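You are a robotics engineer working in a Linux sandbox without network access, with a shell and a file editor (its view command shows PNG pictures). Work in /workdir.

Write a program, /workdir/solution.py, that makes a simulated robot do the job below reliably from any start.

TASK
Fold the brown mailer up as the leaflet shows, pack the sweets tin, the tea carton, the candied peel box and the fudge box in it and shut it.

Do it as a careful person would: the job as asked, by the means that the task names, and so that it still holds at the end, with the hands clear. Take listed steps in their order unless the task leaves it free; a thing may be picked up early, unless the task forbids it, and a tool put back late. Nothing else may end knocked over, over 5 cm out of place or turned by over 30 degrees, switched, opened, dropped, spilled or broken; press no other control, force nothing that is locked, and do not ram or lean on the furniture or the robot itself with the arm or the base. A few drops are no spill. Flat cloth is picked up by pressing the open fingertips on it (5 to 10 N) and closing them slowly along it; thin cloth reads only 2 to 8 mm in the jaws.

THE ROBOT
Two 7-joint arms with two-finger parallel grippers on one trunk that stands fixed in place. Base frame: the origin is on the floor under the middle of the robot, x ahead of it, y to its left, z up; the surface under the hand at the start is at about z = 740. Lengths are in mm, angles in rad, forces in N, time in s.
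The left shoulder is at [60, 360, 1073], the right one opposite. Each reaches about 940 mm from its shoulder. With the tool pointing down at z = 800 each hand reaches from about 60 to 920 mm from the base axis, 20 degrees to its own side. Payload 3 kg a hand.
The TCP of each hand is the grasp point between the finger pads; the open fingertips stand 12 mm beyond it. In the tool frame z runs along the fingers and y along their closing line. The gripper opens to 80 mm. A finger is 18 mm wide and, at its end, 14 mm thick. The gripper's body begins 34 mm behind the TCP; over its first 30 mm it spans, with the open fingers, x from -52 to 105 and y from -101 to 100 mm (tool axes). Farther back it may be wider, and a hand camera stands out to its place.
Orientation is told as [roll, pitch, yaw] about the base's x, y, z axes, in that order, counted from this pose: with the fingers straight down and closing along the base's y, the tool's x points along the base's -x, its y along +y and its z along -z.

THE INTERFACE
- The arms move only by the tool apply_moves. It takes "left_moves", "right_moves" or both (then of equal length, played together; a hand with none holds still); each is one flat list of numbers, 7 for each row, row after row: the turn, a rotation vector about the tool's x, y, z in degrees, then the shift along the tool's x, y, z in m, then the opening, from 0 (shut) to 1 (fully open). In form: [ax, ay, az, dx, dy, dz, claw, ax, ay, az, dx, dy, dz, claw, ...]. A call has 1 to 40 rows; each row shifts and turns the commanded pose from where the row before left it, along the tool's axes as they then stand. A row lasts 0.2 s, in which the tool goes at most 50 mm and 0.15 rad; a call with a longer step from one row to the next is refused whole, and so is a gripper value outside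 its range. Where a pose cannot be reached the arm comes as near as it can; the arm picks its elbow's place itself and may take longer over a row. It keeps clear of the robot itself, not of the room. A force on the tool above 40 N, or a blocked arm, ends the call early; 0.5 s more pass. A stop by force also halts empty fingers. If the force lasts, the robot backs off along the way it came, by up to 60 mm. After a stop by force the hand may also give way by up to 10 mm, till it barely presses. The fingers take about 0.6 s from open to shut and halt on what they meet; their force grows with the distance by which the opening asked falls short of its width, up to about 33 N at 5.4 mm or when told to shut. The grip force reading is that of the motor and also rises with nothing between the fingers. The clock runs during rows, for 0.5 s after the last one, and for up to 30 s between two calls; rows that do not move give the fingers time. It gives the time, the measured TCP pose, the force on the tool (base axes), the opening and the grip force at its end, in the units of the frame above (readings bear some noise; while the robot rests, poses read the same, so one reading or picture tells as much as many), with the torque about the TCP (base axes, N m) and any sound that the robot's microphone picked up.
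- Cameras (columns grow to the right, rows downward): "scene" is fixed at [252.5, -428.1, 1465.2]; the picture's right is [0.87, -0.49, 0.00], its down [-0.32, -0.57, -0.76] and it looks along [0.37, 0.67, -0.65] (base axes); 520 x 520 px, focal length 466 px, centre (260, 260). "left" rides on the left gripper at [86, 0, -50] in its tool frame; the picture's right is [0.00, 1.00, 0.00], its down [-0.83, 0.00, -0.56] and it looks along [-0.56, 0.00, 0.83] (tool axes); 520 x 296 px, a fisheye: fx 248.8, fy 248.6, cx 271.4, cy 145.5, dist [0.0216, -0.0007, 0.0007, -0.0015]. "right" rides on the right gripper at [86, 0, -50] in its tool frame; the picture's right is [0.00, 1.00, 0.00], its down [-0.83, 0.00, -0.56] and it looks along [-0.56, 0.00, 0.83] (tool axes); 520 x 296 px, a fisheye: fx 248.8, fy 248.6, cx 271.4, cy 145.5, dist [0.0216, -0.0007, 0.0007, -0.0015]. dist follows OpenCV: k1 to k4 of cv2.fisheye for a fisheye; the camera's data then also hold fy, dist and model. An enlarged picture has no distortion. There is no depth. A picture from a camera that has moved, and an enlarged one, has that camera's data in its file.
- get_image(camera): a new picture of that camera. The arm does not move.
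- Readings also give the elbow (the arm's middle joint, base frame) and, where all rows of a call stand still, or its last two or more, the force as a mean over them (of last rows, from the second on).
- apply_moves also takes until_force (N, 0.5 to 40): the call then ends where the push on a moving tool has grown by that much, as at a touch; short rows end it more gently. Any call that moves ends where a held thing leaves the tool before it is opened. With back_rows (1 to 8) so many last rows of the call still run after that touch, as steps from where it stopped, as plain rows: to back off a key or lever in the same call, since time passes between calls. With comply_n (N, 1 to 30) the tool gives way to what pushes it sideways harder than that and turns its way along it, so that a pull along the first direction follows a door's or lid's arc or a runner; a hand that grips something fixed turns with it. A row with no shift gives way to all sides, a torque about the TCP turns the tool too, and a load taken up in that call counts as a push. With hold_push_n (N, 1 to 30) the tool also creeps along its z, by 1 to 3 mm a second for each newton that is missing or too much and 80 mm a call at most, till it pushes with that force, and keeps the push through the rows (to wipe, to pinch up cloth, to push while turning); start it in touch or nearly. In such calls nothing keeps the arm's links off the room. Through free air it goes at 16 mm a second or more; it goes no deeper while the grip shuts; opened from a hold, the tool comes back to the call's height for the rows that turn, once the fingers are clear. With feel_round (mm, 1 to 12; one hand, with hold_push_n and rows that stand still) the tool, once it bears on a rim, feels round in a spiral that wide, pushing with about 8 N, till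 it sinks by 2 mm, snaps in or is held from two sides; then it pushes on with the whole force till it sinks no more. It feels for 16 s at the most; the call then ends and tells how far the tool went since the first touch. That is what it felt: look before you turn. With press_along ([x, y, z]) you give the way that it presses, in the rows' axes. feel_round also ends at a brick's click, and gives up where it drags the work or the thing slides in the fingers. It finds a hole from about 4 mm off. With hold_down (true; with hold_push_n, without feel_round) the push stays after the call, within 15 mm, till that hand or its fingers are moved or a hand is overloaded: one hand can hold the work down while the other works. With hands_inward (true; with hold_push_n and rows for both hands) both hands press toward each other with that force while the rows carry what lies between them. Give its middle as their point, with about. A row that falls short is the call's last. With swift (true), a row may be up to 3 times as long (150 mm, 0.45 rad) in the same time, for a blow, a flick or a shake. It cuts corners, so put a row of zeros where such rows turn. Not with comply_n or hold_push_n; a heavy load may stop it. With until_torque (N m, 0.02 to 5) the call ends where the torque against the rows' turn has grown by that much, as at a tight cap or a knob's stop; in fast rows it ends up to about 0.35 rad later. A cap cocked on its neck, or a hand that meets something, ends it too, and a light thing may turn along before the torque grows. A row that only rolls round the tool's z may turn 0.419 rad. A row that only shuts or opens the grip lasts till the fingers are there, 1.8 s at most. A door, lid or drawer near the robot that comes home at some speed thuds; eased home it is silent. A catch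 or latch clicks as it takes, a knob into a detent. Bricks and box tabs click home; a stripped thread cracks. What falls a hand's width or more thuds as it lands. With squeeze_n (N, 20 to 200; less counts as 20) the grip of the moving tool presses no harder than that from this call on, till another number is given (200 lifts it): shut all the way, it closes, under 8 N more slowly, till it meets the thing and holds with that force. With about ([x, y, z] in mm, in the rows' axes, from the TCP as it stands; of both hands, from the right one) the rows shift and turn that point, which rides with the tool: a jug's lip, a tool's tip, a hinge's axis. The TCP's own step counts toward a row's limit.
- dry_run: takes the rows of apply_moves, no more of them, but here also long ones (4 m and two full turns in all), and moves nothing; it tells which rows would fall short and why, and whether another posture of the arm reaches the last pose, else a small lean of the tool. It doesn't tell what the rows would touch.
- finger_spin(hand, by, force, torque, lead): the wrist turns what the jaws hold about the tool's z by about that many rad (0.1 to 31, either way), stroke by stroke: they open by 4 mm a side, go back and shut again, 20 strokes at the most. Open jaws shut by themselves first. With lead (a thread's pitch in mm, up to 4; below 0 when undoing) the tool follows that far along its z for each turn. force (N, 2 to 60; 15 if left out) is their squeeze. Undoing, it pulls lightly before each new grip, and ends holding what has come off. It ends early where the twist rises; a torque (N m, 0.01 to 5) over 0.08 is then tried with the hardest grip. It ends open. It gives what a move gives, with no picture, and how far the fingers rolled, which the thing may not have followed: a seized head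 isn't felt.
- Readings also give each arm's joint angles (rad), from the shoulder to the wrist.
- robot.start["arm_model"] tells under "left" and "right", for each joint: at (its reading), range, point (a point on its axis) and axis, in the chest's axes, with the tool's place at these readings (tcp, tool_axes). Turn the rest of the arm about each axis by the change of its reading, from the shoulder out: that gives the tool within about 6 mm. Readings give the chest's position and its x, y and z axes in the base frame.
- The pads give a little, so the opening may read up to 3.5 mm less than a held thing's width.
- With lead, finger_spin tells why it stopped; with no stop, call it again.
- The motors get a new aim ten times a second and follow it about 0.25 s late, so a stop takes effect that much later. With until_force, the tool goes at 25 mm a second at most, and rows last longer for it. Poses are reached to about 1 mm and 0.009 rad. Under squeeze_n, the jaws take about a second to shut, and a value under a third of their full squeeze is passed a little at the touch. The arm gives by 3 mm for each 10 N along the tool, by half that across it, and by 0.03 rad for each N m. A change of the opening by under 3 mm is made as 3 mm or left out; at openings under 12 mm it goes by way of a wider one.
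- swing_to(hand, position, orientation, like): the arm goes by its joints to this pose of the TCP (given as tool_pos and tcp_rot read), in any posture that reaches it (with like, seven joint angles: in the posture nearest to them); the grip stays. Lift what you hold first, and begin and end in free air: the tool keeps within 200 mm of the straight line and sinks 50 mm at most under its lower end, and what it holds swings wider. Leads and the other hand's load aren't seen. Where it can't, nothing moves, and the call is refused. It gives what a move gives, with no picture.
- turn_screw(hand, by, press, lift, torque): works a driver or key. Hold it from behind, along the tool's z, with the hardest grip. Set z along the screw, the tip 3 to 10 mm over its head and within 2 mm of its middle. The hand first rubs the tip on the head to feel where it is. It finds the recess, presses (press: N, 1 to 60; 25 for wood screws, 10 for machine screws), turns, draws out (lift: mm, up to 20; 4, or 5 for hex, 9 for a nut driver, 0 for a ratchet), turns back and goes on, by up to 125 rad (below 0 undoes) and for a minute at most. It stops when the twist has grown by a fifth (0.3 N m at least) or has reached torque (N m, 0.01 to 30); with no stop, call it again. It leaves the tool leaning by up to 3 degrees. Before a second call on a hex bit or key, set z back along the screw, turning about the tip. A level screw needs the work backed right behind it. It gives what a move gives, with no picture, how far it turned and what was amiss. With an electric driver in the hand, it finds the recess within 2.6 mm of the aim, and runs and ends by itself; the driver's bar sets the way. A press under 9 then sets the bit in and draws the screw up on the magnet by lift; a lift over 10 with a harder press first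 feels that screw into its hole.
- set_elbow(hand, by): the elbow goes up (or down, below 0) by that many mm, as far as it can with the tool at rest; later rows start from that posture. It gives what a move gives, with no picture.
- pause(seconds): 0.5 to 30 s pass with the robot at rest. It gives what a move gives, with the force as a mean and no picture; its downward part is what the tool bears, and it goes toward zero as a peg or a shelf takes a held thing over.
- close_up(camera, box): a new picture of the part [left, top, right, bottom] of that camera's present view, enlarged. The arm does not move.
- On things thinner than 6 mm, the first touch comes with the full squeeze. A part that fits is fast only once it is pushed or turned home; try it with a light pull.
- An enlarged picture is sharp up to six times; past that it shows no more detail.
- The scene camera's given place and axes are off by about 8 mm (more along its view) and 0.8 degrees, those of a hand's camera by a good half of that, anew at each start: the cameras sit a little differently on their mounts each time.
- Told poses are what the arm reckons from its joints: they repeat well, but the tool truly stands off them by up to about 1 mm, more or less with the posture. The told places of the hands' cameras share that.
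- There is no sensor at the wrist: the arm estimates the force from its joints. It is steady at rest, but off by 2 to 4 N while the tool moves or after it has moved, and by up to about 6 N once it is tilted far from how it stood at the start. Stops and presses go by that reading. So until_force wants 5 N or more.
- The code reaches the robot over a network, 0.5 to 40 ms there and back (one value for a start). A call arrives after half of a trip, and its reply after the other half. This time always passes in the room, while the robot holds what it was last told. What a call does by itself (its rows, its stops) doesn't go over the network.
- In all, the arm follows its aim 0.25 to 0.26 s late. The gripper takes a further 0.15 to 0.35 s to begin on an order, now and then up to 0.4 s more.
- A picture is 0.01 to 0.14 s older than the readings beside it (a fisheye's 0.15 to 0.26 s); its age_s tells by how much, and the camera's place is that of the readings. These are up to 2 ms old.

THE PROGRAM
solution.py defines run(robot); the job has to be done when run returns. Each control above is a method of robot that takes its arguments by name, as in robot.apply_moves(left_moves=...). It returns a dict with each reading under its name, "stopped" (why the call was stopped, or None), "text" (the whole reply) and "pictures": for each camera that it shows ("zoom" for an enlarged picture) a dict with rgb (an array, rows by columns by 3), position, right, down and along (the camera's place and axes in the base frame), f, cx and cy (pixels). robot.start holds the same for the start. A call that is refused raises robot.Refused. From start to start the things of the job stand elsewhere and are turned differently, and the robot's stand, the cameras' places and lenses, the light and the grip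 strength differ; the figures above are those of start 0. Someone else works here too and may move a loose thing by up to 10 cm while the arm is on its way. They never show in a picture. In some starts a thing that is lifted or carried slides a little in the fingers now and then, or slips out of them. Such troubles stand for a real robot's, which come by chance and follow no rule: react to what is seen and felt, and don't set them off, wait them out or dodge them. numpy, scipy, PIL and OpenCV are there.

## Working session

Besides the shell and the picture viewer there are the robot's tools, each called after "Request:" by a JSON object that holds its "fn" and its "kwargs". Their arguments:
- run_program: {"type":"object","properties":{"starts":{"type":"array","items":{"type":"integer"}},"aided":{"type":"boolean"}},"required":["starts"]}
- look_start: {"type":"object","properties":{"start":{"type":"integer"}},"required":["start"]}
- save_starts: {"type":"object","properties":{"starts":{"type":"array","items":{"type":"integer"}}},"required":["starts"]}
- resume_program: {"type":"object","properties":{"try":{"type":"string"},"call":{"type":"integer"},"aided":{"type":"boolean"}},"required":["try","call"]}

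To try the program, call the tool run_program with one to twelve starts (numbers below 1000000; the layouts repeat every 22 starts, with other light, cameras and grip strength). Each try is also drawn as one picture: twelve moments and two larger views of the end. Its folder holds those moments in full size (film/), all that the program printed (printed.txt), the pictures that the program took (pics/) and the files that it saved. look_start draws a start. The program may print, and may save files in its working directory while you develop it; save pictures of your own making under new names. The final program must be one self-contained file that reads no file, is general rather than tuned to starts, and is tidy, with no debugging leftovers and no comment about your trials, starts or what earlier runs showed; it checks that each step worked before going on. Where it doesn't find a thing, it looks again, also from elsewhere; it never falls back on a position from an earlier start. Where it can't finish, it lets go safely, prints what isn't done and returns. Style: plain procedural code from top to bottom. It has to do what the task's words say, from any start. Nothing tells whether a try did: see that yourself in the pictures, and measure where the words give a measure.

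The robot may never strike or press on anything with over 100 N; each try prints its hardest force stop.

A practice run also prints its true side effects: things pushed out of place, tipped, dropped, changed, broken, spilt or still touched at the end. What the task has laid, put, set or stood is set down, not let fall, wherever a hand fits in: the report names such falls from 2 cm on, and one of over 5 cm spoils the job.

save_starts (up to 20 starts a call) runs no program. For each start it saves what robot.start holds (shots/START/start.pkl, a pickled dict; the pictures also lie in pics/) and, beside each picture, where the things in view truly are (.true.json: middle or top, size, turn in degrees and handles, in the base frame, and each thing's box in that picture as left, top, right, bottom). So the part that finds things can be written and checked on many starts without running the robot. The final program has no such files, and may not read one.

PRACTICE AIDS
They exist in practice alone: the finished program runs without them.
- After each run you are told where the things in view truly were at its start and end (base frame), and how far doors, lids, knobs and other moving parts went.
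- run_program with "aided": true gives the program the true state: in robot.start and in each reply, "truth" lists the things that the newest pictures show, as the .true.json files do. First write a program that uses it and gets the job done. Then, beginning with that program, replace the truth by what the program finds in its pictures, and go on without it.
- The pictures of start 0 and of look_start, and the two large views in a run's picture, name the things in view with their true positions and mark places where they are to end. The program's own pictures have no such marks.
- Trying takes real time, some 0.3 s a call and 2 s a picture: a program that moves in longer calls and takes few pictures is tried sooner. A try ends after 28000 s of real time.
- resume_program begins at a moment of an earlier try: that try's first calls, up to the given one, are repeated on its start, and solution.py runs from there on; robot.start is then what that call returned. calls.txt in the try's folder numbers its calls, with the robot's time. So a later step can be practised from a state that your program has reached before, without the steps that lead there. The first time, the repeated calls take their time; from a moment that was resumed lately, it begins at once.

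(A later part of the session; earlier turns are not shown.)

```bash
cd /workdir && cat src/e_strokes.py
```

```text
# ---------------------------------------------------------------- strokes

def reach(hand, pose):
    """The stroke that brings a hand in from wherever it is."""
    return Stroke({hand: [pose]}, None)


def go(hand, step, *poses, **options):
    """A stroke of one hand, step mm a row."""
    return Stroke({hand: list(poses)}, step, **options)


def legs(strokes):
    """For each stroke that brings a hand in, by its number: the hand and all of its way from there on."""
    found, latest = {}, {}
    for i, stroke in enumerate(strokes):
        for hand, path in stroke.paths.items():
            if not stroke.step:
                found[i] = latest[hand] = hand, []
            latest[hand][1].extend(path)
    return found


def perform(stroke):
    spin = min(0.14, stroke.step / 100)
    hand, path = next(iter(stroke.paths.items()))
    try:
        move(stroke.paths, stroke.step, spin)
    except Slip:
        if stroke.holds:
            raise
        done = np.argmin([np.linalg.norm((pose.T - here(hand).T)[:3, 3]) for pose in path])
        move({name: poses[min(done, len(poses) - 1):] for name, poses in stroke.paths.items()}, stroke.step, spin)
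    opening = S.reply[f'{hand}_opening']
    if stroke.holds and not stroke.holds[0] < opening < stroke.holds[1]:
        raise Trouble(f'the {hand} fingers stand {opening:.1f} mm apart')
    if stroke.pause:
        wait(stroke.pause)


def play(strokes, company=True):
    """Plays strokes. Just before the first touch, it makes sure that the mailer is still in its place."""
    ways, rise, S.clicks = legs(strokes), dict.fromkeys(HANDS, 0), 0
    first = next(i for i, stroke in enumerate(strokes) if stroke.step)
    for i, stroke in enumerate(strokes):
        if i == first:
            confirm()
        if not stroke.step:
            stage(*ways[i], company)
        elif not (stroke.till_click and S.clicks > 1):
            perform(stroke._replace(paths={hand: [shifted(pose, z=rise[hand]) for pose in path]
                                           for hand, path in stroke.paths.items()}))
        if stroke.feels:
            rise = {hand: np.clip(measured(hand)[2, 3] - TABLE - 12, 0, 1.5) + 1.1 for hand in HANDS}


def back_off():
    """Sets what is held down on the table or lets go of the card, and draws the hands back along their fingers."""
    for hand in (S.working, OTHER[S.working]):
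        for _ in range(2):
            try:
                if S.holding == hand:
                    S.holding = None
                    if S.reply[f'{hand}_opening'] > 15:
                        if seen_from(S.table, S.aim[hand][:3, 3])[0] < 30:
                            move({hand: [S.source]}, 25)
                        move({hand: [shifted(here(hand), z=20 - here(hand).T[2, 3])]}, 3, touch=6)
                        grip(hand, min(80, S.reply[f'{hand}_opening'] + 7))
                if S.aim[hand][2, 3] < TABLE + 250:
                    if S.reply[f'{hand}_opening'] > S.gap[hand] + 1:
                        grip(hand, min(80, S.reply[f'{hand}_opening'] + 16))
                    move({hand: [backed(here(hand), 60)]}, 15)
                break
            except Trouble as trouble:
                print(f'While drawing back: {trouble}.')


def hinge(end, radius, angle):
    """Where the outer face of the front (end -1) or back wall (end 1) is, in y and z, so far from its crease."""
    c, s = cs(angle)
    return end * (59 + radius * c + 1.5 * s), 1.5 + radius * s - 1.5 * c


def press_down(hand, pose, pull=0):
    return [reach(hand, shifted(pose, z=80)), go(hand, 25, shifted(pose, z=5)), go(hand, 3, shifted(pose, 0, -pull, -5))]


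def lift_off(hand, pose):
    return [go(hand, 30, shifted(pose, z=80))]


def take_hold(hand, pose, gap=50):
    return [reach(hand, opened(backed(pose, 65), gap)), go(hand, 30, opened(pose, gap)),
            go(hand, 30, pose, pose, holds=CARD)]


def let_go(hand, pose, gap=45):
    pose = opened(pose, gap)
    return [go(hand, 30, pose, pose, backed(pose, 65))]


def on_flap(hand):
    """Open fingertips on the flat side flap, to hold the mailer in place."""
    return tips(SIDE[hand] * 200, 0, 3, SIDE[hand] * 90, gap=80)


def front_wall_strokes(hand, state):
    """One hand holds the base down. The other lifts the front wall where it juts over the table's edge."""
    other = OTHER[hand]
    hold = tips(SIDE[other] * 25, 20, 5.7, 180, -24, gap=80)

    def finger(angle, feed=0):
        lean = np.interp(angle, (0, 60, 130), (12, 15, 32))
        c, s = cs(lean)
        y, z = np.add(hinge(-1, 61.5 - feed, angle), (12 * s, -12 * c)) if angle < 90 - lean else hinge(-1, 49.5, angle)
        return tips(SIDE[hand] * 38, y - 9 * c, z - 9 * s, 0, lean)

    now = state.get('front wall', 0)
    if now < 25:
        beside = shifted(finger(0, -6), z=-1)
        start = [reach(hand, shifted(beside, 0, -6, 90)), go(hand, 25, shifted(beside, 0, -4, 17)), go(hand, 4, beside),
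                 go(hand, 2, finger(0, 2), finger(6, 4), finger(15, 4)), go(hand, 4, finger(25, 4), finger(35, 4))]
    else:
        start = [reach(hand, shifted(finger(now), 0, -25, 80)), go(hand, 25, shifted(finger(now), 0, -15))]
    rising = [finger(angle, np.interp(angle, (45, 85), (4, 0))) for angle in range(45, 146, 10) if angle > now]
    return [*press_down(other, hold, 2), *start, go(hand, 8, *rising, finger(148)),
            go(hand, 3, finger(158), pause=4),
            go(hand, 15, *map(finger, range(150, 69, -20))), *lift_off(hand, finger(70)), *lift_off(other, hold)]


def front_grip(hand, angle=90, x=55, height=44):
    """The fingers on the upper part of the raised front wall."""
    c, s = cs(angle)
    return tips(SIDE[hand] * x, -59 - height * c, 1.5 + height * s, SIDE[hand] * 90, 90 - angle, SIDE[hand] * 20)


def slide_strokes(hand, spots):
    """Draws the mailer along the table by its front wall, which is taken above the goods."""
    poses = [moved(within(flat(*where)) @ tilt(S.mailer), front_grip(hand, 90, 25, 48 if S.packed else 44))
             for where in spots]
    return [*take_hold(hand, poses[0], 40), go(hand, 20, *poses, holds=CARD), *let_go(hand, poses[-1], 30)]


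def back_crease_strokes(hand, state):
    """Breaks the back crease by tipping the base up. That lifts the lid enough for a finger to get under it."""
    other, side = OTHER[hand], SIDE[hand]
    hold = tips(side * 55, 137, 5.8, side * 90, 0, side * 18, 80)
    tipped = [moved(pivot((0, 59, 1.5), rx(-angle)), front_grip(other, np.interp(angle, (0, 40, 60), (90, 76, 74))))
              for angle in np.linspace(0, 58, 7)]
    return [*press_down(hand, hold, 2), *take_hold(other, tipped[0]),
            go(other, 15, *tipped[1:], pause=3, holds=CARD), go(other, 15, *tipped[:0:-1], holds=CARD),
            *let_go(other, tipped[1]), *lift_off(hand, hold)]


def back_wall_strokes(hand, state):
    """One hand holds the base flat. The other gets under the lid's rim and takes the back wall well past upright."""
    other, side, now = OTHER[hand], SIDE[hand], state.get('back wall', 0)

    def finger(y, z, lean=0):
        c, s = cs(lean)
        return tips(side * 30, y + 9 * c, z - 9 * s, 0, -lean)

    def under_rim(angle):
        y, z = hinge(1, 232, angle)
        low = np.interp(angle, (8, 15, 35, 60), (20, 20, 12, 16))
        return finger(y, max(4, z - low), np.interp(angle, (10, 40), (0, 8)))

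    behind = [finger(*hinge(1, radius, angle), lean) for radius, angle, lean in (
        (220, 72, 8), (217, 90, 8), (217, 105, 10), (215, 118, 20), (200, 128, 28), (140, 133, 28), (85, 136, 28),
        (85, 141, 25))]
    first = finger(302, 4) if now < 25 else shifted(under_rim(now), 0, 20, -12)
    rising = [under_rim(angle) for angle in (5, 10, 15, 20, 25, 30, 37, 45, 55, 65) if angle > now or now < 25]
    return [*press_down(other, on_flap(other)),
            reach(hand, shifted(first, 0, -8, 100)), go(hand, 35, shifted(first, z=76), first),
            go(hand, 12, *rising, under_rim(75)), go(hand, 22, *behind[1:-1]), go(hand, 5, behind[-1], pause=4),
            go(hand, 30, *behind[-3::-1]), *lift_off(hand, behind[0]), *lift_off(other, on_flap(other))]


def ear_pose(side, end, angle, wall, radius, z, yaw, lean, roll, gap):
    """One finger of the hand against the outer face of an ear that is folded to this angle."""
    R = rz(side * yaw) @ rx(lean) @ ry(-side * roll) @ rz(90) @ DOWN
    (c, s), (ca, sa) = cs(wall), cs(angle)
    up, out, across = np.array([(0, end * c, s), (0, end * s, -c), (side, 0, 0)])
    normal = sa * across + ca * out
    facing = normal @ R
    point = (side * 90, end * 59, 0) + radius * (ca * across - sa * out) + (z - 1.5) * up
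    point += normal * (1.5 + 9 * abs(facing[0]) + 7 * abs(facing[1]) + 8 * max(0, facing[2]))
    point[2] = z
    return Pose(frame(R, point - R[:, 1] * np.sign(R[:2, 1] @ (side, 1)) * (gap / 2 + 7) - 12 * R[:, 2]), gap)


def back_ear_strokes(hand):
    side = SIDE[hand]

    def finger(angle):
        return ear_pose(side, 1, angle, *(np.interp(angle, (-20, 20, 40, 60, 80, 100, 135), values) for values in (
            (77, 88, 88, 86, 84, 82, 80), (46, 44, 44, 44, 44, 44, 44), (35, 36, 37, 37, 37, 37, 36),
            (60, 54, 45, 34, 28, 22, 15), (33, 32, 30, 25, 20, 15, 14), (-2, -6, -10, -17, -18, -17, -15))), 80)

    return [reach(hand, shifted(finger(-20), side * 60, 0, 110)), go(hand, 40, shifted(finger(-20), side * 22, 0, 40)),
            go(hand, 15, finger(-20)), go(hand, 11, *map(finger, (*range(-10, 41, 10), *range(55, 136, 16))), pause=4),
            go(hand, 20, *map(finger, (120, 103, 87, 70)), backed(finger(70), 60))]


def front_ear_strokes(hand):
    def finger(angle):
        wall, radius = np.interp(angle, (-45, 20, 90, 140), (86, 90, 88, 84)), np.interp(angle, (20, 60), (45, 42))
        return ear_pose(SIDE[hand], -1, angle, wall, radius, 30, 90, 10, 10, np.interp(angle, (0, 70), (0, 80)))

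    return [reach(hand, backed(finger(-48), 70)), go(hand, 30, finger(-48)),
            go(hand, 12, *map(finger, range(-30, 141, 17)), pause=4),
            go(hand, 20, *map(finger, (125, 107, 88, 70)), backed(finger(70), 70))]


def ear_strokes(hand, state):
    """Pushes the ears of one side in that are still out, while the other hand holds the mailer."""
    other = OTHER[hand]
    strokes = press_down(other, on_flap(other))
    for ear, make in (('back ear', back_ear_strokes), ('front ear', front_ear_strokes)):
        if state.get(f'{hand} {ear}', 0) < EAR[0]:
            strokes += make(hand)
    return strokes + lift_off(other, on_flap(other))


def side_wall_strokes(hand, state):
    """The other hand tips the mailer by its tuck, so that this one gets under the flap and rolls it over the ears.

    A flap that is bent over already is raised by the outer finger and folded down by the inner one.
    """
    other, side = OTHER[hand], SIDE[hand]
    back = np.clip(state.get('back wall', 0), 62, 91)

    def tuck(angle, gap=0, down=0):
        y, z = hinge(1, 212 - down, angle)
        return tips(-side * 42, y - 1.5, z, -side * 90, max(angle - 90, -8), -side * 25, gap)

    def face(x, z, gap=0, low=22, lean=15):
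        c, s = cs(lean)
        return tips(side * (x + (14 + gap / 2) * c - low * s), -8, z - (14 + gap / 2) * s - low * c, 0, 0, side * lean, gap)

    def arc(angle, gap, low=10, lean=15):
        c, s = cs(angle)
        return face(93 + 126 * c + 1.5 * s, 1.5 + 126 * s, gap, low, lean)

    def astride(x, z, gap):
        return tips(side * (x + gap / 2), -8, z, gap=gap)

    def pinch(x, lean, gap=0):
        c, s = cs(lean)
        return tips(side * (x - 9 * s), -8, 37 - 9 * c, 0, 0, side * lean, gap)

    def beneath(angle, gap=80):
        (c, s), (cl, sl) = cs(angle), cs(35)
        x, z = 93 + 63 * c + 3 * s - gap / 2 * cl - 7 * sl, 1.5 + 63 * s + gap / 2 * sl - 7 * cl
        return tips(side * x, -8, z, 0, 0, side * 35, gap)

    def front(y, z=52):
        return tips(side * 70, y, z, 0, 5, side * 15)

    taken, hold = tuck(max(back, 82)), tuck(91, 0, 2)
    half_tipped, tipped = (moved(pivot((-side * 93, 0, 0), ry(-side * angle)), hold) for angle in (9, 18))
    strokes = [reach(other, backed(tuck(back, 70), 60)), go(other, 30, tuck(back, 70)),
               go(other, 20, opened(taken, 6), taken, taken, taken, holds=CARD),
               go(other, 10, shifted(taken, z=-2), hold, holds=CARD)]
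    if state.get('front wall', 0) < 87:
        strokes += [reach(hand, front(-100, 110)), go(hand, 30, front(-95)), go(hand, 6, front(-68.5), pause=1),
                    go(hand, 30, front(-90), front(-100, 110))]
    if state.get(f'{hand} wall top', 0) + state.get(f'{hand} inner wall', 0) < 65:
        strokes += [reach(hand, face(228, 170)),
                    go(other, 25, tipped, holds=CARD), go(hand, 25, face(222, 90)), go(hand, 8, face(207, 90)),
                    Stroke({other: [half_tipped, hold], hand: [face(199, 88), face(186, 86)]}, 10, holds=CARD),
                    go(hand, 12, arc(50, 10, 16), arc(60, 25), arc(70, 44, 14, 8), arc(80, 44, 18, 0),
                       astride(109, 110, 44)),
                    go(hand, 8, astride(92, 106, 48), astride(76, 97, 54), astride(62, 84, 56), astride(60, 73, 52)),
                    go(hand, 6, astride(68, 65, 46), astride(65, 59, 46))]
    else:
        angles = np.linspace(np.clip(state[f'{hand} outer wall'] - 12, 14, 70), 90, 6)
        strokes += [reach(hand, shifted(beneath(angles[0]), side * 25, 0, 110)),
                    go(hand, 20, shifted(beneath(angles[0]), side * 14)),
                    go(hand, 8, *map(beneath, angles), *(beneath(90, gap) for gap in (68, 56, 46, 46))),
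                    go(hand, 8, astride(52, 58, 46))]
    rocking = go(hand, 40, *(pinch(89.5, lean) for lean in (8, 0, -5, -10) for _ in range(4)), till_click=True)
    return [*strokes, go(hand, 6, astride(62, 42, 44), astride(67.5, 27, 44)),
            go(hand, 40, *[pinch(84, -10, 30)] * 2, *[pinch(88, -10)] * 4, holds=DOUBLE_WALL), rocking, rocking, rocking,
            go(hand, 20, *[pinch(89.5, -10, 30)] * 3, pinch(89.5, -5, 30), astride(74.5, 110, 30)),
            *let_go(other, hold, 40)]


def over_slot(side, z, gap=0):
    """The hand over one half of the box, with a thing's underside at the height z. It leans away from the lid."""
    return moved(frame(ry(-7 * side), (34 * side, 3, z)), tips(0, 0, 10, 0, 16, 0, gap))


def filling_strokes(hand, state):
    return [reach(hand, over_slot(SIDE[hand], 90, 45)), go(hand, 30, *(
        over_slot(side, z, 45) for side, z in ((SIDE[hand], 10), (SIDE[hand], 90), (-SIDE[hand], 90), (-SIDE[hand], 10))))]


def tuck_grip(hand, angle=0, down=2.5, lean=8):
    """The fingers on the tuck of the upright lid, turned about the tuck's crease."""
    pose = tips(SIDE[hand] * (lean - 23), 60.3, 212 - down, SIDE[hand] * 90, 0, SIDE[hand] * lean)
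    return moved(pivot((0, 60.3, 179.5 - down), rx(angle)), pose)


def wing_strokes(hand, state):
    """One finger pushes the wing round; then the fingers pinch it against the lid, so that it stays folded."""
    other, side = OTHER[hand], SIDE[hand]

    def pad(x, y, gap=55):
        return tips(side * x, y + gap / 2, 135, side * 90, 0, side * 60, gap)

    def push(angle):
        (c, s), radius = cs(angle), np.interp(angle, (90, 120), (43, 48))
        return pad(86.5 + radius * c + 1.5 * s, 60 - radius * s + 1.5 * c + np.interp(angle, (75, 105), (14, 0)))

    def pinch(angle, slack=0):
        c, s = cs(180 - angle)
        gap = 1.5 + (23.5 * s + 1.5) / c
        return pad(63, 61.5 - gap, gap + slack)

    hold = tuck_grip(other, lean=28)
    return [*take_hold(other, shifted(hold, z=2.5)), go(other, 10, hold),
            reach(hand, pad(190, 100)), go(hand, 30, pad(130, 90)), go(hand, 10, *map(push, range(0, 121, 15))),
            go(hand, 8, pinch(130, 6), pinch(145, 1), pinch(155), *[pinch(165)] * 3, pause=4),
            go(hand, 15, pinch(130, 10), push(120), push(100), push(80), pad(150, 25)),
            go(hand, 30, shifted(pad(150, 25), side * 50, 0, 70)), *let_go(other, hold)]


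def tuck_strokes(hand, state):
    return [*take_hold(hand, tuck_grip(hand, 0, 0)),
            go(hand, 12, *(tuck_grip(hand, angle) for angle in (0, 15, 30, 45, 60, 75, 92)), pause=4, holds=CARD),
            go(hand, 12, tuck_grip(hand, 75), tuck_grip(hand, 55, 0)), *let_go(hand, tuck_grip(hand, 55, 0), 40)]


def lid_strokes(hand, state):
    """The fingers straddle the tuck's crease, steer the tuck in behind the front wall and press the lid home."""
    other, side = OTHER[hand], SIDE[hand]

    def cap(tuck):
        c, s = cs(tuck)
        gap = 57 * s - 3
        return tips(0, 64 - gap / 2, 181 + 57 * c, side * 90, gap=gap)

    def straddle(lid, tuck, on_tuck, on_lid, slack=0):
        (c, s), (ct, st) = cs(lid), cs(tuck)
        along, inward = np.array([(-s, c), (-c, -s)])
        crease = (60, 64.5) + 115 * along
        front = crease + on_tuck * (ct * along + st * inward) + 1.5 * (st * along - ct * inward)
        rear = crease - on_lid * along - (1.5 + slack) * inward
        span = rear - front
        return tips(0, *(front + rear) / 2, side * 90, np.degrees(np.arctan2(span[1], span[0])), 0, np.linalg.norm(span))

    def push(lid, on_lid, lean, gap):
        (c, s), (cl, sl) = cs(lid), cs(lean)
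        y, z = 60 - (115 - on_lid) * s + 1.5 * c, 64.5 + (115 - on_lid) * c + 1.5 * s
        return tips(0, y - gap / 2 * cl, z - gap / 2 * sl, side * 90, lean, 0, gap)

    def stop(x, y, z):
        R = rz(-side * 135) @ rx(35) @ rz(90) @ DOWN
        return Pose(frame(R, (-side * x, y, z) - 12 * R[:, 2]), 0)

    now, home = state.get('lid', 0), push(91.5, 38, 0, 80)
    if now > 65:
        return [*press_down(hand, shifted(push(now, 38, 0, 80), z=8))[:2], go(hand, 5, home, pause=1), *lift_off(hand, home)]
    closing = [moved(pivot((0, 60, 64.5), rx(now)), pose) for pose in (
        shifted(cap(45), z=50), *map(cap, (45, 60, 75, 90)), straddle(0, 102, 46, 9, 2), straddle(0, 112, 40, 14))]
    closing += [straddle(lid, 112, *points) for lid, *points in ((10, 40, 18), (25, 38, 25), (40, 36, 31)) if lid > now]
    return [reach(hand, closing[0]), go(hand, 30, closing[1]), go(hand, 8, *closing[2:]),
            reach(other, stop(130, 110, 150)), go(other, 30, stop(70, 95, 35)), go(other, 5, stop(70, 75, 35)),
            go(hand, 8, straddle(52, 114, 34, 35), straddle(60, 114, 32, 38), straddle(66, 112, 30, 40),
               straddle(70, 110, 27, 40), push(74, 38, 18, 55), push(80, 38, 10, 70), push(86, 38, 3, 80),
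               push(90, 38, 0, 80), home, pause=1),
            *lift_off(hand, home), go(other, 25, stop(70, 100, 35), stop(130, 110, 150))]


# The leaflet's steps: how each is done, which hands can do it, and the creases that it folds.
EAR = 58, 82, 135
STEPS = [Step('raising the front wall', front_wall_strokes, HANDS, {'front wall': (72, 90, 130)}),
         Step('breaking the back crease', back_crease_strokes, HANDS, {'back wall': (6, 13, 90)}),
         Step('raising the back wall', back_wall_strokes, HANDS, {'back wall': (60, 78, 120)}),
         *(Step(f'folding the {hand} ears in', ear_strokes, [hand], {f'{hand} back ear': EAR, f'{hand} front ear': EAR})
           for hand in HANDS),
         *(Step(f'rolling the {hand} side wall over', side_wall_strokes, [hand], {f'{hand} outer wall': (80, 90, 90)})
           for hand in HANDS),
         Step('packing the goods', filling_strokes, HANDS, {}),
         *(Step(f'folding the {hand} wing', wing_strokes, [hand], {f'{hand} wing': (85, 94, 130)}) for hand in HANDS),
         Step('folding the tuck', tuck_strokes, HANDS, {'tuck': (36, 52, 110)}),
         Step('shutting the lid', lid_strokes, HANDS, {'lid': (84, 90, 90)})]


def side_wall(hand, *angles):
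    return dict(zip((f'{hand} outer wall', f'{hand} wall top', f'{hand} inner wall'), angles))


def after(step, state):
    """The state in which a step should leave the mailer. A side wall holds its ears and their walls square."""
    state = {**state, **{crease: usual for crease, (_, usual, _) in step.creases.items()}}
    if step.strokes is side_wall_strokes:
        hand = step.hands[0]
        state.update({**side_wall(hand, 90, 80, 100), f'{hand} back ear': 90, f'{hand} front ear': 90,
                      'front wall': 89, 'back wall': 90})
    if step.strokes is lid_strokes:
        state['tuck'] = 90
    return state


def outcomes(step):
    """The states in which a step may have left the mailer. A side wall that is not latched springs half open."""
    states = [after(step, S.mailer), S.mailer]
    if step.strokes is side_wall_strokes:
        states += [{**S.mailer, **side_wall(step.hands[0], 50, *bends)} for bends in ((37, 9), (40, 36), (52, 56))]
    return states


def held_square(state):
    """The creases that latched side walls hold, so that their angles need no fitting."""
    hands = [hand for hand in HANDS if state.get(f'{hand} wall top', 0) > 60 and state[f'{hand} outer wall'] > 80]
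    parts = [f'{hand} {part}' for hand in hands for part in ('outer wall', 'front ear', 'back ear')]
    return parts + ['front wall', 'back wall'] * (len(hands) == 2)
```

```bash
cd /workdir && cat src/f_plan.py src/g_look.py
```

```text
# ---------------------------------------------------------------- where the mailer should lie

def spot(state):
    return np.array([state['x'], state['y'], state['yaw']])


def put(state, where):
    return {**state, **dict(zip(('x', 'y', 'yaw'), where))}


def at_spots(spots, points):
    """Points of the mailer's frame in the base frame, for each of many spots (x, y, yaw)."""
    (c, s), (x, y, z) = cs(spots[..., 2:]), np.asarray(points, float).T
    return np.stack([spots[..., :1] + c * x - s * y, spots[..., 1:2] + s * x + c * y, TABLE + z + 0 * c], -1)


def glide(start, end, count):
    """Spots on the way from one to another, with the middle of the blank going straight."""
    t = np.linspace(0, 1, count + 1)[1:, None]
    start, end = start[..., None, :], end[..., None, :]
    spots = start + t * np.concatenate([(end - start)[..., :2], wrap((end - start)[..., 2:])], -1)
    first, middle, last = (at_spots(where, [(0, 60, 0)])[..., 0, :2] for where in (start, spots, end))
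    spots[..., :2] += first + t * (last - first) - middle
    return spots


def outline(state):
    """Points along the edges of the mailer's pieces, in its own frame."""
    frames = pieces(put(state, (0, 0, 0)))
    return np.vstack([carry(T, SLABS[name].points[::4]) for name, T in frames.items()]) - (0, 0, TABLE)


def in_the_way(spots, card, edge):
    """A cost for card that runs into other things, and for a base that is not this far from the table's edge."""
    points = at_spots(spots, card)
    fixed = np.maximum(0, 1 - room_gap(points, ('wall', 'tall', 'low')) / 16) ** 2
    loose = np.maximum(0, 1 - room_gap(points, ('goods',)) / 12) ** 2
    base = seen_from(S.table, at_spots(spots, [(-93, -59, 0), (93, -59, 0), (93, 59, 0), (-93, 59, 0)]))[..., 0]
    return 2 * fixed.sum(-1) + 0.5 * loose.sum(-1) + (np.maximum(0, edge - base.min(-1)) / 8) ** 2


def brushing(spots, path, card=None):
    """A cost for a hand that comes close to other things on its path; to the mailer too, if its points are given."""
    balls = [hand_balls(pose.T[:3, :3], pose.T[:3, 3], pose.gap) for pose in path]
    middles, radii = (np.concatenate(part) for part in zip(*balls))
    kept = np.unique(np.round(np.c_[middles / 16, radii]), axis=0, return_index=True)[1]
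    points = at_spots(spots, middles[kept])
    gap = np.minimum(room_gap(points, ('wall', 'tall')) - 18, room_gap(points, ('low', 'goods')) - 6)
    if card:
        gap = np.minimum(gap, card.query(points, distance_upper_bound=80)[0] - 22)
    return (np.maximum(0, radii[kept] - gap).max(-1) / 8) ** 2


def unsupported(spots, path):
    """A cost for open fingertips that would press on card where it juts over the table's edge."""
    pressing = [backed(pose, -12).T[:3, 3] for pose in path if pose.gap == 80 and pose.T[2, 3] < 14]
    inside = seen_from(S.table, at_spots(spots, pressing))[..., 0].min(-1) if pressing else np.inf
    return (np.maximum(0, 12 - inside) / 5) ** 2


def stretching(spots, hand, path):
    """A quick guess at the strain of a path, by how far it takes the wrist from the shoulder."""
    wrists = at_spots(spots, [backed(pose, 210).T[:3, 3] for pose in path]) - S.arms[hand].point[1]
    far = np.linalg.norm(wrists, axis=-1)
    return (np.maximum(0, np.maximum(far - 730, 330 - far)).max(-1) / 20) ** 2


def effort(strokes, state, limit=np.inf):
    """How hard strokes are on a mailer in this state. The sum is broken off at the limit."""
    total = 0
    for hand, path in legs(strokes).values():
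        if total < limit:
            total += brushing(spot(state), path) + unsupported(spot(state), path) + ease(hand, path, state, False)
    return total


def easiest_way(step, state, limit=np.inf):
    """The least effort with which a step can be done, and its strokes."""
    ways = [step.strokes(hand, state) for hand in step.hands]
    best, chosen = limit, ways[-1]
    for strokes in ways:
        cost = effort(strokes, state, best) if best > 0.3 else np.inf
        if cost < best:
            best, chosen = cost, strokes
    return best, chosen


def outlook(number):
    """The steps from this one on: each with the state that it will meet, and whether it is bound to this spot."""
    state, ahead = dict(S.mailer), []
    for i, step in enumerate(STEPS[number:], number):
        ahead.append((step, state, i == number))
        state = after(step, state)
    return ahead


def best_spot(spots, costs, ahead, edge):
    """Of spots with their own costs, the one at which the steps ahead are easiest."""
    rough = costs.copy()
    for step, state, bound in ahead:
        kept = np.argsort(rough)[:400 if rough.any() else None] if step != ahead[0][0] else np.arange(len(spots))
        card = in_the_way(spots[kept], outline(state), edge)
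        ways = np.min([sum(brushing(spots[kept], path) + unsupported(spots[kept], path)
                           + stretching(spots[kept], hand, path) for hand, path in legs(step.strokes(hand, state)).values()) for hand in step.hands], 0)
        spots, costs, rough = spots[kept], costs[kept] + (card if bound else 0), rough[kept]
        rough += card + ways if bound else 0.2 * np.minimum(5, card + ways)
    best, chosen = np.inf, spots[np.argmin(rough)]
    for tried in range(24):
        i = np.argmin(rough)
        if rough[i] > best - 0.3 or (tried >= 8 and best < 6):
            break
        total = costs[i]
        for step, state, bound in ahead:
            if total < best:
                cost = easiest_way(step, put(state, spots[i]), best - total if bound else 5)[0]
                total += cost if bound else 0.2 * cost
        if total < best:
            best, chosen = total, spots[i]
        rough[np.linalg.norm((spots - spots[i]) / (35, 35, 9), axis=1) < 1] = np.inf
    return chosen, best


def awkward(spots):
    """A mild cost for spots that are not in front of the robot, with the lid away from it."""
    bearing = np.degrees(np.arctan2(spots[:, 1], spots[:, 0]))
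    return ((np.hypot(spots[:, 0], spots[:, 1]) - 500) / 120) ** 2 + (wrap(spots[:, 2] + 90 - 0.4 * bearing) / 30) ** 2


def spot_at_edge():
    """A spot where the front wall juts over the table's edge, so that a finger can get under it."""
    v, yaw = (values.ravel() for values in np.meshgrid(np.arange(-400, 600, 12), np.arange(-130, -49, 4)))
    c, s = cs(yaw)
    spots = carry(S.table, np.c_[-120.5 * s - 38 * np.abs(c) - 35, v, 0 * v])
    spots[:, 2] = yaw + heading(S.table)
    far = np.linalg.norm((spots - spot(S.mailer))[:, :2], axis=1) / 300 + np.abs(wrap(spots[:, 2] - S.mailer['yaw'])) / 90
    return best_spot(spots, 0.3 * awkward(spots) + far + (c / 0.25) ** 2, outlook(0)[:1], -30)


def spot_for(number):
    """A spot to which the mailer can be slid, and that suits this step and, if possible, the later ones."""
    spots = spot(S.mailer) + np.mgrid[-320:321:20, -320:321:20, -72:73:8].reshape(3, -1).T
    spots = spots[awkward(spots) < 4]
    spots = spots[in_the_way(spots, outline(S.mailer), 12) < 6]
    way = in_the_way(glide(spot(S.mailer), spots, 6)[:, :5], outline(S.mailer)[::2], -30).max(1)
    grip_ease = np.min([stretching(spots, hand, [front_grip(hand, 90, 25)]) for hand in HANDS], 0)
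    return best_spot(spots, 0.5 * awkward(spots) + way + grip_ease, outlook(number), 12)


def overhang():
    """How far the flat front wall juts over the table's edge, at the least, where a finger would lift it."""
    return -seen_from(S.table, carry(place(), [(-38, -120.5, 0), (38, -120.5, 0)]))[:, 0].max()


def way_to(goal_spot):
    """Spots by which the flat blank gets to the goal with the least contact with other things."""
    start, card, random = spot(S.mailer), outline(S.mailer)[::2], np.random.default_rng(0)
    best = glide(start, goal_spot, 3)[:2]
    for spread in (1, 0.7, 0.45, 0.3, 0.15):
        vias = best + spread * random.normal(size=(250, 2, 3)) * (60, 60, 20)
        vias[0] = best
        stops = np.concatenate([np.tile(start, (250, 1, 1)), vias, np.tile(goal_spot, (250, 1, 1))], 1)
        ways = glide(stops[:, :-1], stops[:, 1:], 6)
        lengths = np.linalg.norm(np.dstack([np.diff(stops[..., :2], axis=1), 3.5 * wrap(np.diff(stops[..., 2]))]), axis=2)
        pick = np.argmin((lengths * (1 + in_the_way(ways, card, -25).mean(2))).sum(1))
        best = vias[pick]
    return np.vstack([glide(a, b, 1 + int(length / 20)) for a, b, length in
                      zip(stops[pick], stops[pick, 1:], lengths[pick])])


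def in_corner(corner, side, facing, out=0, z=0):
    """A shut finger in a corner of the blank's outline, or so far out of it."""
    (x, y), (c, s) = CORNERS[corner][0], cs(CORNERS[corner][1])
    return tips(side * (x + out * c), y + out * s, z, facing * side * 90)


def carry_strokes(fingers, spots):
    """Two shut fingers enclose the flat blank by corners of its outline and shove it along."""
    def both(step, T, *offsets, feels=False):
        return Stroke({hand: [moved(at, in_corner(*finger, *offset)) for at in T for offset in offsets]
                       for hand, finger in fingers.items()}, step, feels=feels)

    frames = [within(flat(*where)) for where in spots]
    return [*(reach(hand, in_corner(*finger, 16, 50)) for hand, finger in fingers.items()),
            both(15, [np.eye(4)], (14, 10), (14, 3)), both(0.7, [np.eye(4)], (14, -1), feels=True),
            both(4, [np.eye(4)], (14, 0), (14, 0), (14, 0), (0, 0)), both(12, frames, (0, 0)),
            both(6, frames[-1:], (5, 0), (7, 10)), both(30, frames[-1:], (7, 70))]


def shove(spots):
    """The strokes that take the blank farthest along these spots with one setting of the fingers, and its way."""
    spots = np.vstack([spot(S.mailer), spots])
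    options = []
    for corners, side, facings in product(CORNER_PAIRS, (1, -1), ((1, 1), (1, -1), (-1, 1))):
        fingers = {hand: (corner, side * SIDE[hand], facing) for hand, corner, facing in zip(HANDS, corners, facings)}
        poses = {hand: in_corner(*finger) for hand, finger in fingers.items()}
        left, right = points = [at_spots(spots, [pose.T[:3, 3]])[:, 0] for pose in poses.values()]
        cost = sum(brushing(spots, [pose]) + stretching(spots, hand, [pose]) for hand, pose in poses.items())
        cost += np.interp(left[:, 1] - right[:, 1], (-300, -130, 30, 100, 140), (60, 7, 6, 1, 0)) + (min(facings) < 0) / 2
        cost += (np.maximum(0, -6 - seen_from(S.table, points)[..., 0].min(0)) / 5) ** 2
        worst = np.maximum.accumulate(cost)
        options += [(worst[n] + 6 * (1 - n / (len(spots) - 1)) + 2 * (n < len(spots) - 1), n, fingers)
                    for n in range(len(spots) - 1, 0, -3)]
    best, chosen = 25, None
    for cost, n, fingers in sorted(options, key=lambda option: option[0])[:60]:
        if cost < best - 0.3:
            strokes = carry_strokes(fingers, spots[1:n + 1])
            cost += effort(strokes, S.mailer, best - cost)
            if cost < best:
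                best, chosen = cost, (strokes, spots[:n + 1])
    if not chosen:
        raise Trouble('the fingers cannot get at the blank')
    return chosen


def relocate(strokes, way):
    """Plays strokes that move the mailer along a way, and sees how far it got."""
    try:
        play(strokes, company=False)
    except Trouble as trouble:
        print(f'While moving the mailer: {trouble}.')
        back_off()
    return inspect([put(S.mailer, way[i]) for i in (-1, 0, len(way) // 2)])


def uncover(views):
    """Draws the edge of the yellow napkin off the blank, which would else drag all of it along."""
    points, allowance = table_grid(S.table, *MAP), 60
    while allowance > 20:
        yellow = from_above(views, [(view.hue < (0.2, -0.5)).all(2) for view in views], points)[0] > 0.7
        blobs = ndimage.label(ndimage.binary_closing(yellow & (S.layers['goods'][1] > 30), iterations=2))[0]
        napkin = blobs == 1 + np.argmax(np.bincount(blobs.ravel(), minlength=2)[1:])
        outside = distances(footprint(S.mailer, S.table, *MAP) > 0)
        edge = points[napkin & (outside == 0)]
        if len(edge) < 10 or napkin.sum() < 400:
            return
        way = unit(points[napkin].mean(0) - edge.mean(0))
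        far = next((far for far in range(20, allowance, 4) if on_map(outside, edge + far * way).min() > 0), allowance)
        T = within(flat(*(edge.mean(0) + far * way)[:2], np.degrees(np.arctan2(way[1], way[0])) - 90))
        ends = [[moved(T, tips(0, y, 5.5, yaw, gap=60)) for y in (0, far)] for yaw in (0, 180)]
        hand = min(HANDS, key=lambda hand: np.linalg.norm(S.arms[hand].point[0] - edge[0]))
        ways = [[*press_down(hand, start), go(hand, 8, shifted(end, z=-5)), *lift_off(hand, end)] for start, end in ends]
        views = relocate(min(ways, key=lambda strokes: effort(strokes, S.mailer)), [spot(S.mailer)])
        allowance -= far


def bring_to_edge():
    """Shoves the flat blank to where its front wall can be lifted."""
    target = None
    for _ in range(6):
        if 22 < overhang() < 52 and easiest_way(STEPS[0], S.mailer)[0] < (3 if target is None else 8):
            return
        if target is None:
            target = spot_at_edge()[0]
        relocate(*shove(way_to(target)))
    raise Trouble("the blank does not get to the table's edge")


def make_room(number):
    """Slides the mailer by its front wall if this step would be hard to do where it lies."""
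    ahead = outlook(number)
    cost = sum(easiest_way(step, state)[0] + in_the_way(spot(state), outline(state), 8)
               for step, state, bound in ahead if bound)
    if cost > 2.5:
        target, better = spot_for(number)
        if better < cost + 2:
            way = np.vstack([spot(S.mailer), glide(spot(S.mailer), target, 6)])
            relocate(easiest_way(Step('', lambda hand, _: slide_strokes(hand, way), HANDS, {}), S.mailer)[1], way)



# ---------------------------------------------------------------- looking at the mailer

def lookout(hand):
    """A pose beside the mailer from which the hand's camera sees all of it."""
    side, yaw = SIDE[hand], S.mailer['yaw']
    if S.mailer.get('back wall', 0) < 30:
        middle, height, lean = 40, 220, 6
    else:
        middle, height, lean = (-50, 230, 26) if S.mailer.get(f'{hand} outer wall', 0) > 60 else (-40, 260, 12)
    x, y, _ = carry(place(), (0, middle, 0))
    askew = wrap(yaw + 90 - 0.4 * np.degrees(np.arctan2(y, x)))
    view = flat(x, y, yaw - askew + np.clip(askew, -25, 25))
    return moved(within(view), tips(side * 220, 0, height, side * 90, 0, side * lean, 80))


def look_at_mailer():
    """Draws the hands aside, the one that is farther in last, and takes pictures."""
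    order = sorted(HANDS, key=lambda hand: SIDE[hand] * here(hand).T[0, 3], reverse=True)
    return look_with_both({hand: lookout(hand) for hand in order}) + [take('scene', surface(S.mailer))]


def scan(views, state, crease, most):
    """The state with one crease at the angle that the pictures bear out best."""
    angles = np.append(np.arange(most, -48 if 'ear' in crease else -1, -3), state.get(crease, 0))
    scores = [support(views, {**state, crease: angle}, 4) for angle in angles]
    return {**state, crease: angles[np.argmax(scores + 5 * np.exp(-((angles - angles[-1]) / 15) ** 2))]}


def refine(views, state, creases):
    """Fits the mailer's place, the given creases with the ears that hang on them, and then all that is raised."""
    state = fit(views, state, dict(x=15, y=15, yaw=5), (16, 9, 5))[0]
    for name, (parent, *_) in PANELS.items():
        if name in creases and name not in held_square(state):
            state = scan(views, state, name, creases[name][2])
        elif parent in creases and 'ear' in name and state[parent] > 30:
            state = scan(views, state, name, 30)
    raised = {name: 5 for name, (parent, *_) in PANELS.items() if (state.get(name) or state.get(parent, 0) > 30)
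              and not name.endswith(('wall top', 'inner wall')) and name not in held_square(state)}
    return fit(views, state, dict(x=5, y=5, yaw=2, **raised), (7, 4, 2.5, 2))


def locate(views, guesses, creases=()):
    """Finds the mailer in the pictures, near one of the guesses or else where it has been pushed to."""
    def best(fits):
        return max(fits, key=lambda found: support(views, found[0]))

    found = best(refine(views, guess, creases) for guess in guesses)
    if found[1] < 0.5:
        shifts = product(guesses[:2], range(-100, 101, 50), range(-100, 101, 50), (-16, 0, 16))
        rough = best(fit(views, put(guess, spot(guess) + shift), dict(x=25, y=25, yaw=9), (30, 16, 8))
                     for guess, *shift in shifts)[0]
        found = best([found, refine(views, rough, creases)])
    S.mailer = found[0]
    return found[1]


def confirm():
    """Makes sure that the mailer has not been moved while the arm was on its way. Never twice in a row does it object."""
    known, objected, S.objected = S.mailer, S.objected, False
    wait(0.5)
    locate([take(hand) for hand in HANDS], [known])
    found, S.mailer = S.mailer, known
    if not objected and np.linalg.norm((spot(found) - spot(known)) / (10, 10, 5)) > 1:
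        S.objected = True
        raise Trouble('the mailer has been moved')


def inspect(guesses, creases=()):
    """Finds anew where the mailer and the goods lie, and how the creases stand. Gives the views."""
    S.mailer = guesses[0]
    views = look_at_mailer()
    if locate(views, guesses, creases) < 0.35:
        views += look_round()
        if locate(views, guesses, creases) < 0.25:
            raise Trouble('the mailer is not to be made out')
    if S.mailer.get('back wall', 0) < 60:
        for name in S.goods:
            find_goods(views, name, 110, 0.55)
        map_uncovered(views)
    return views
```

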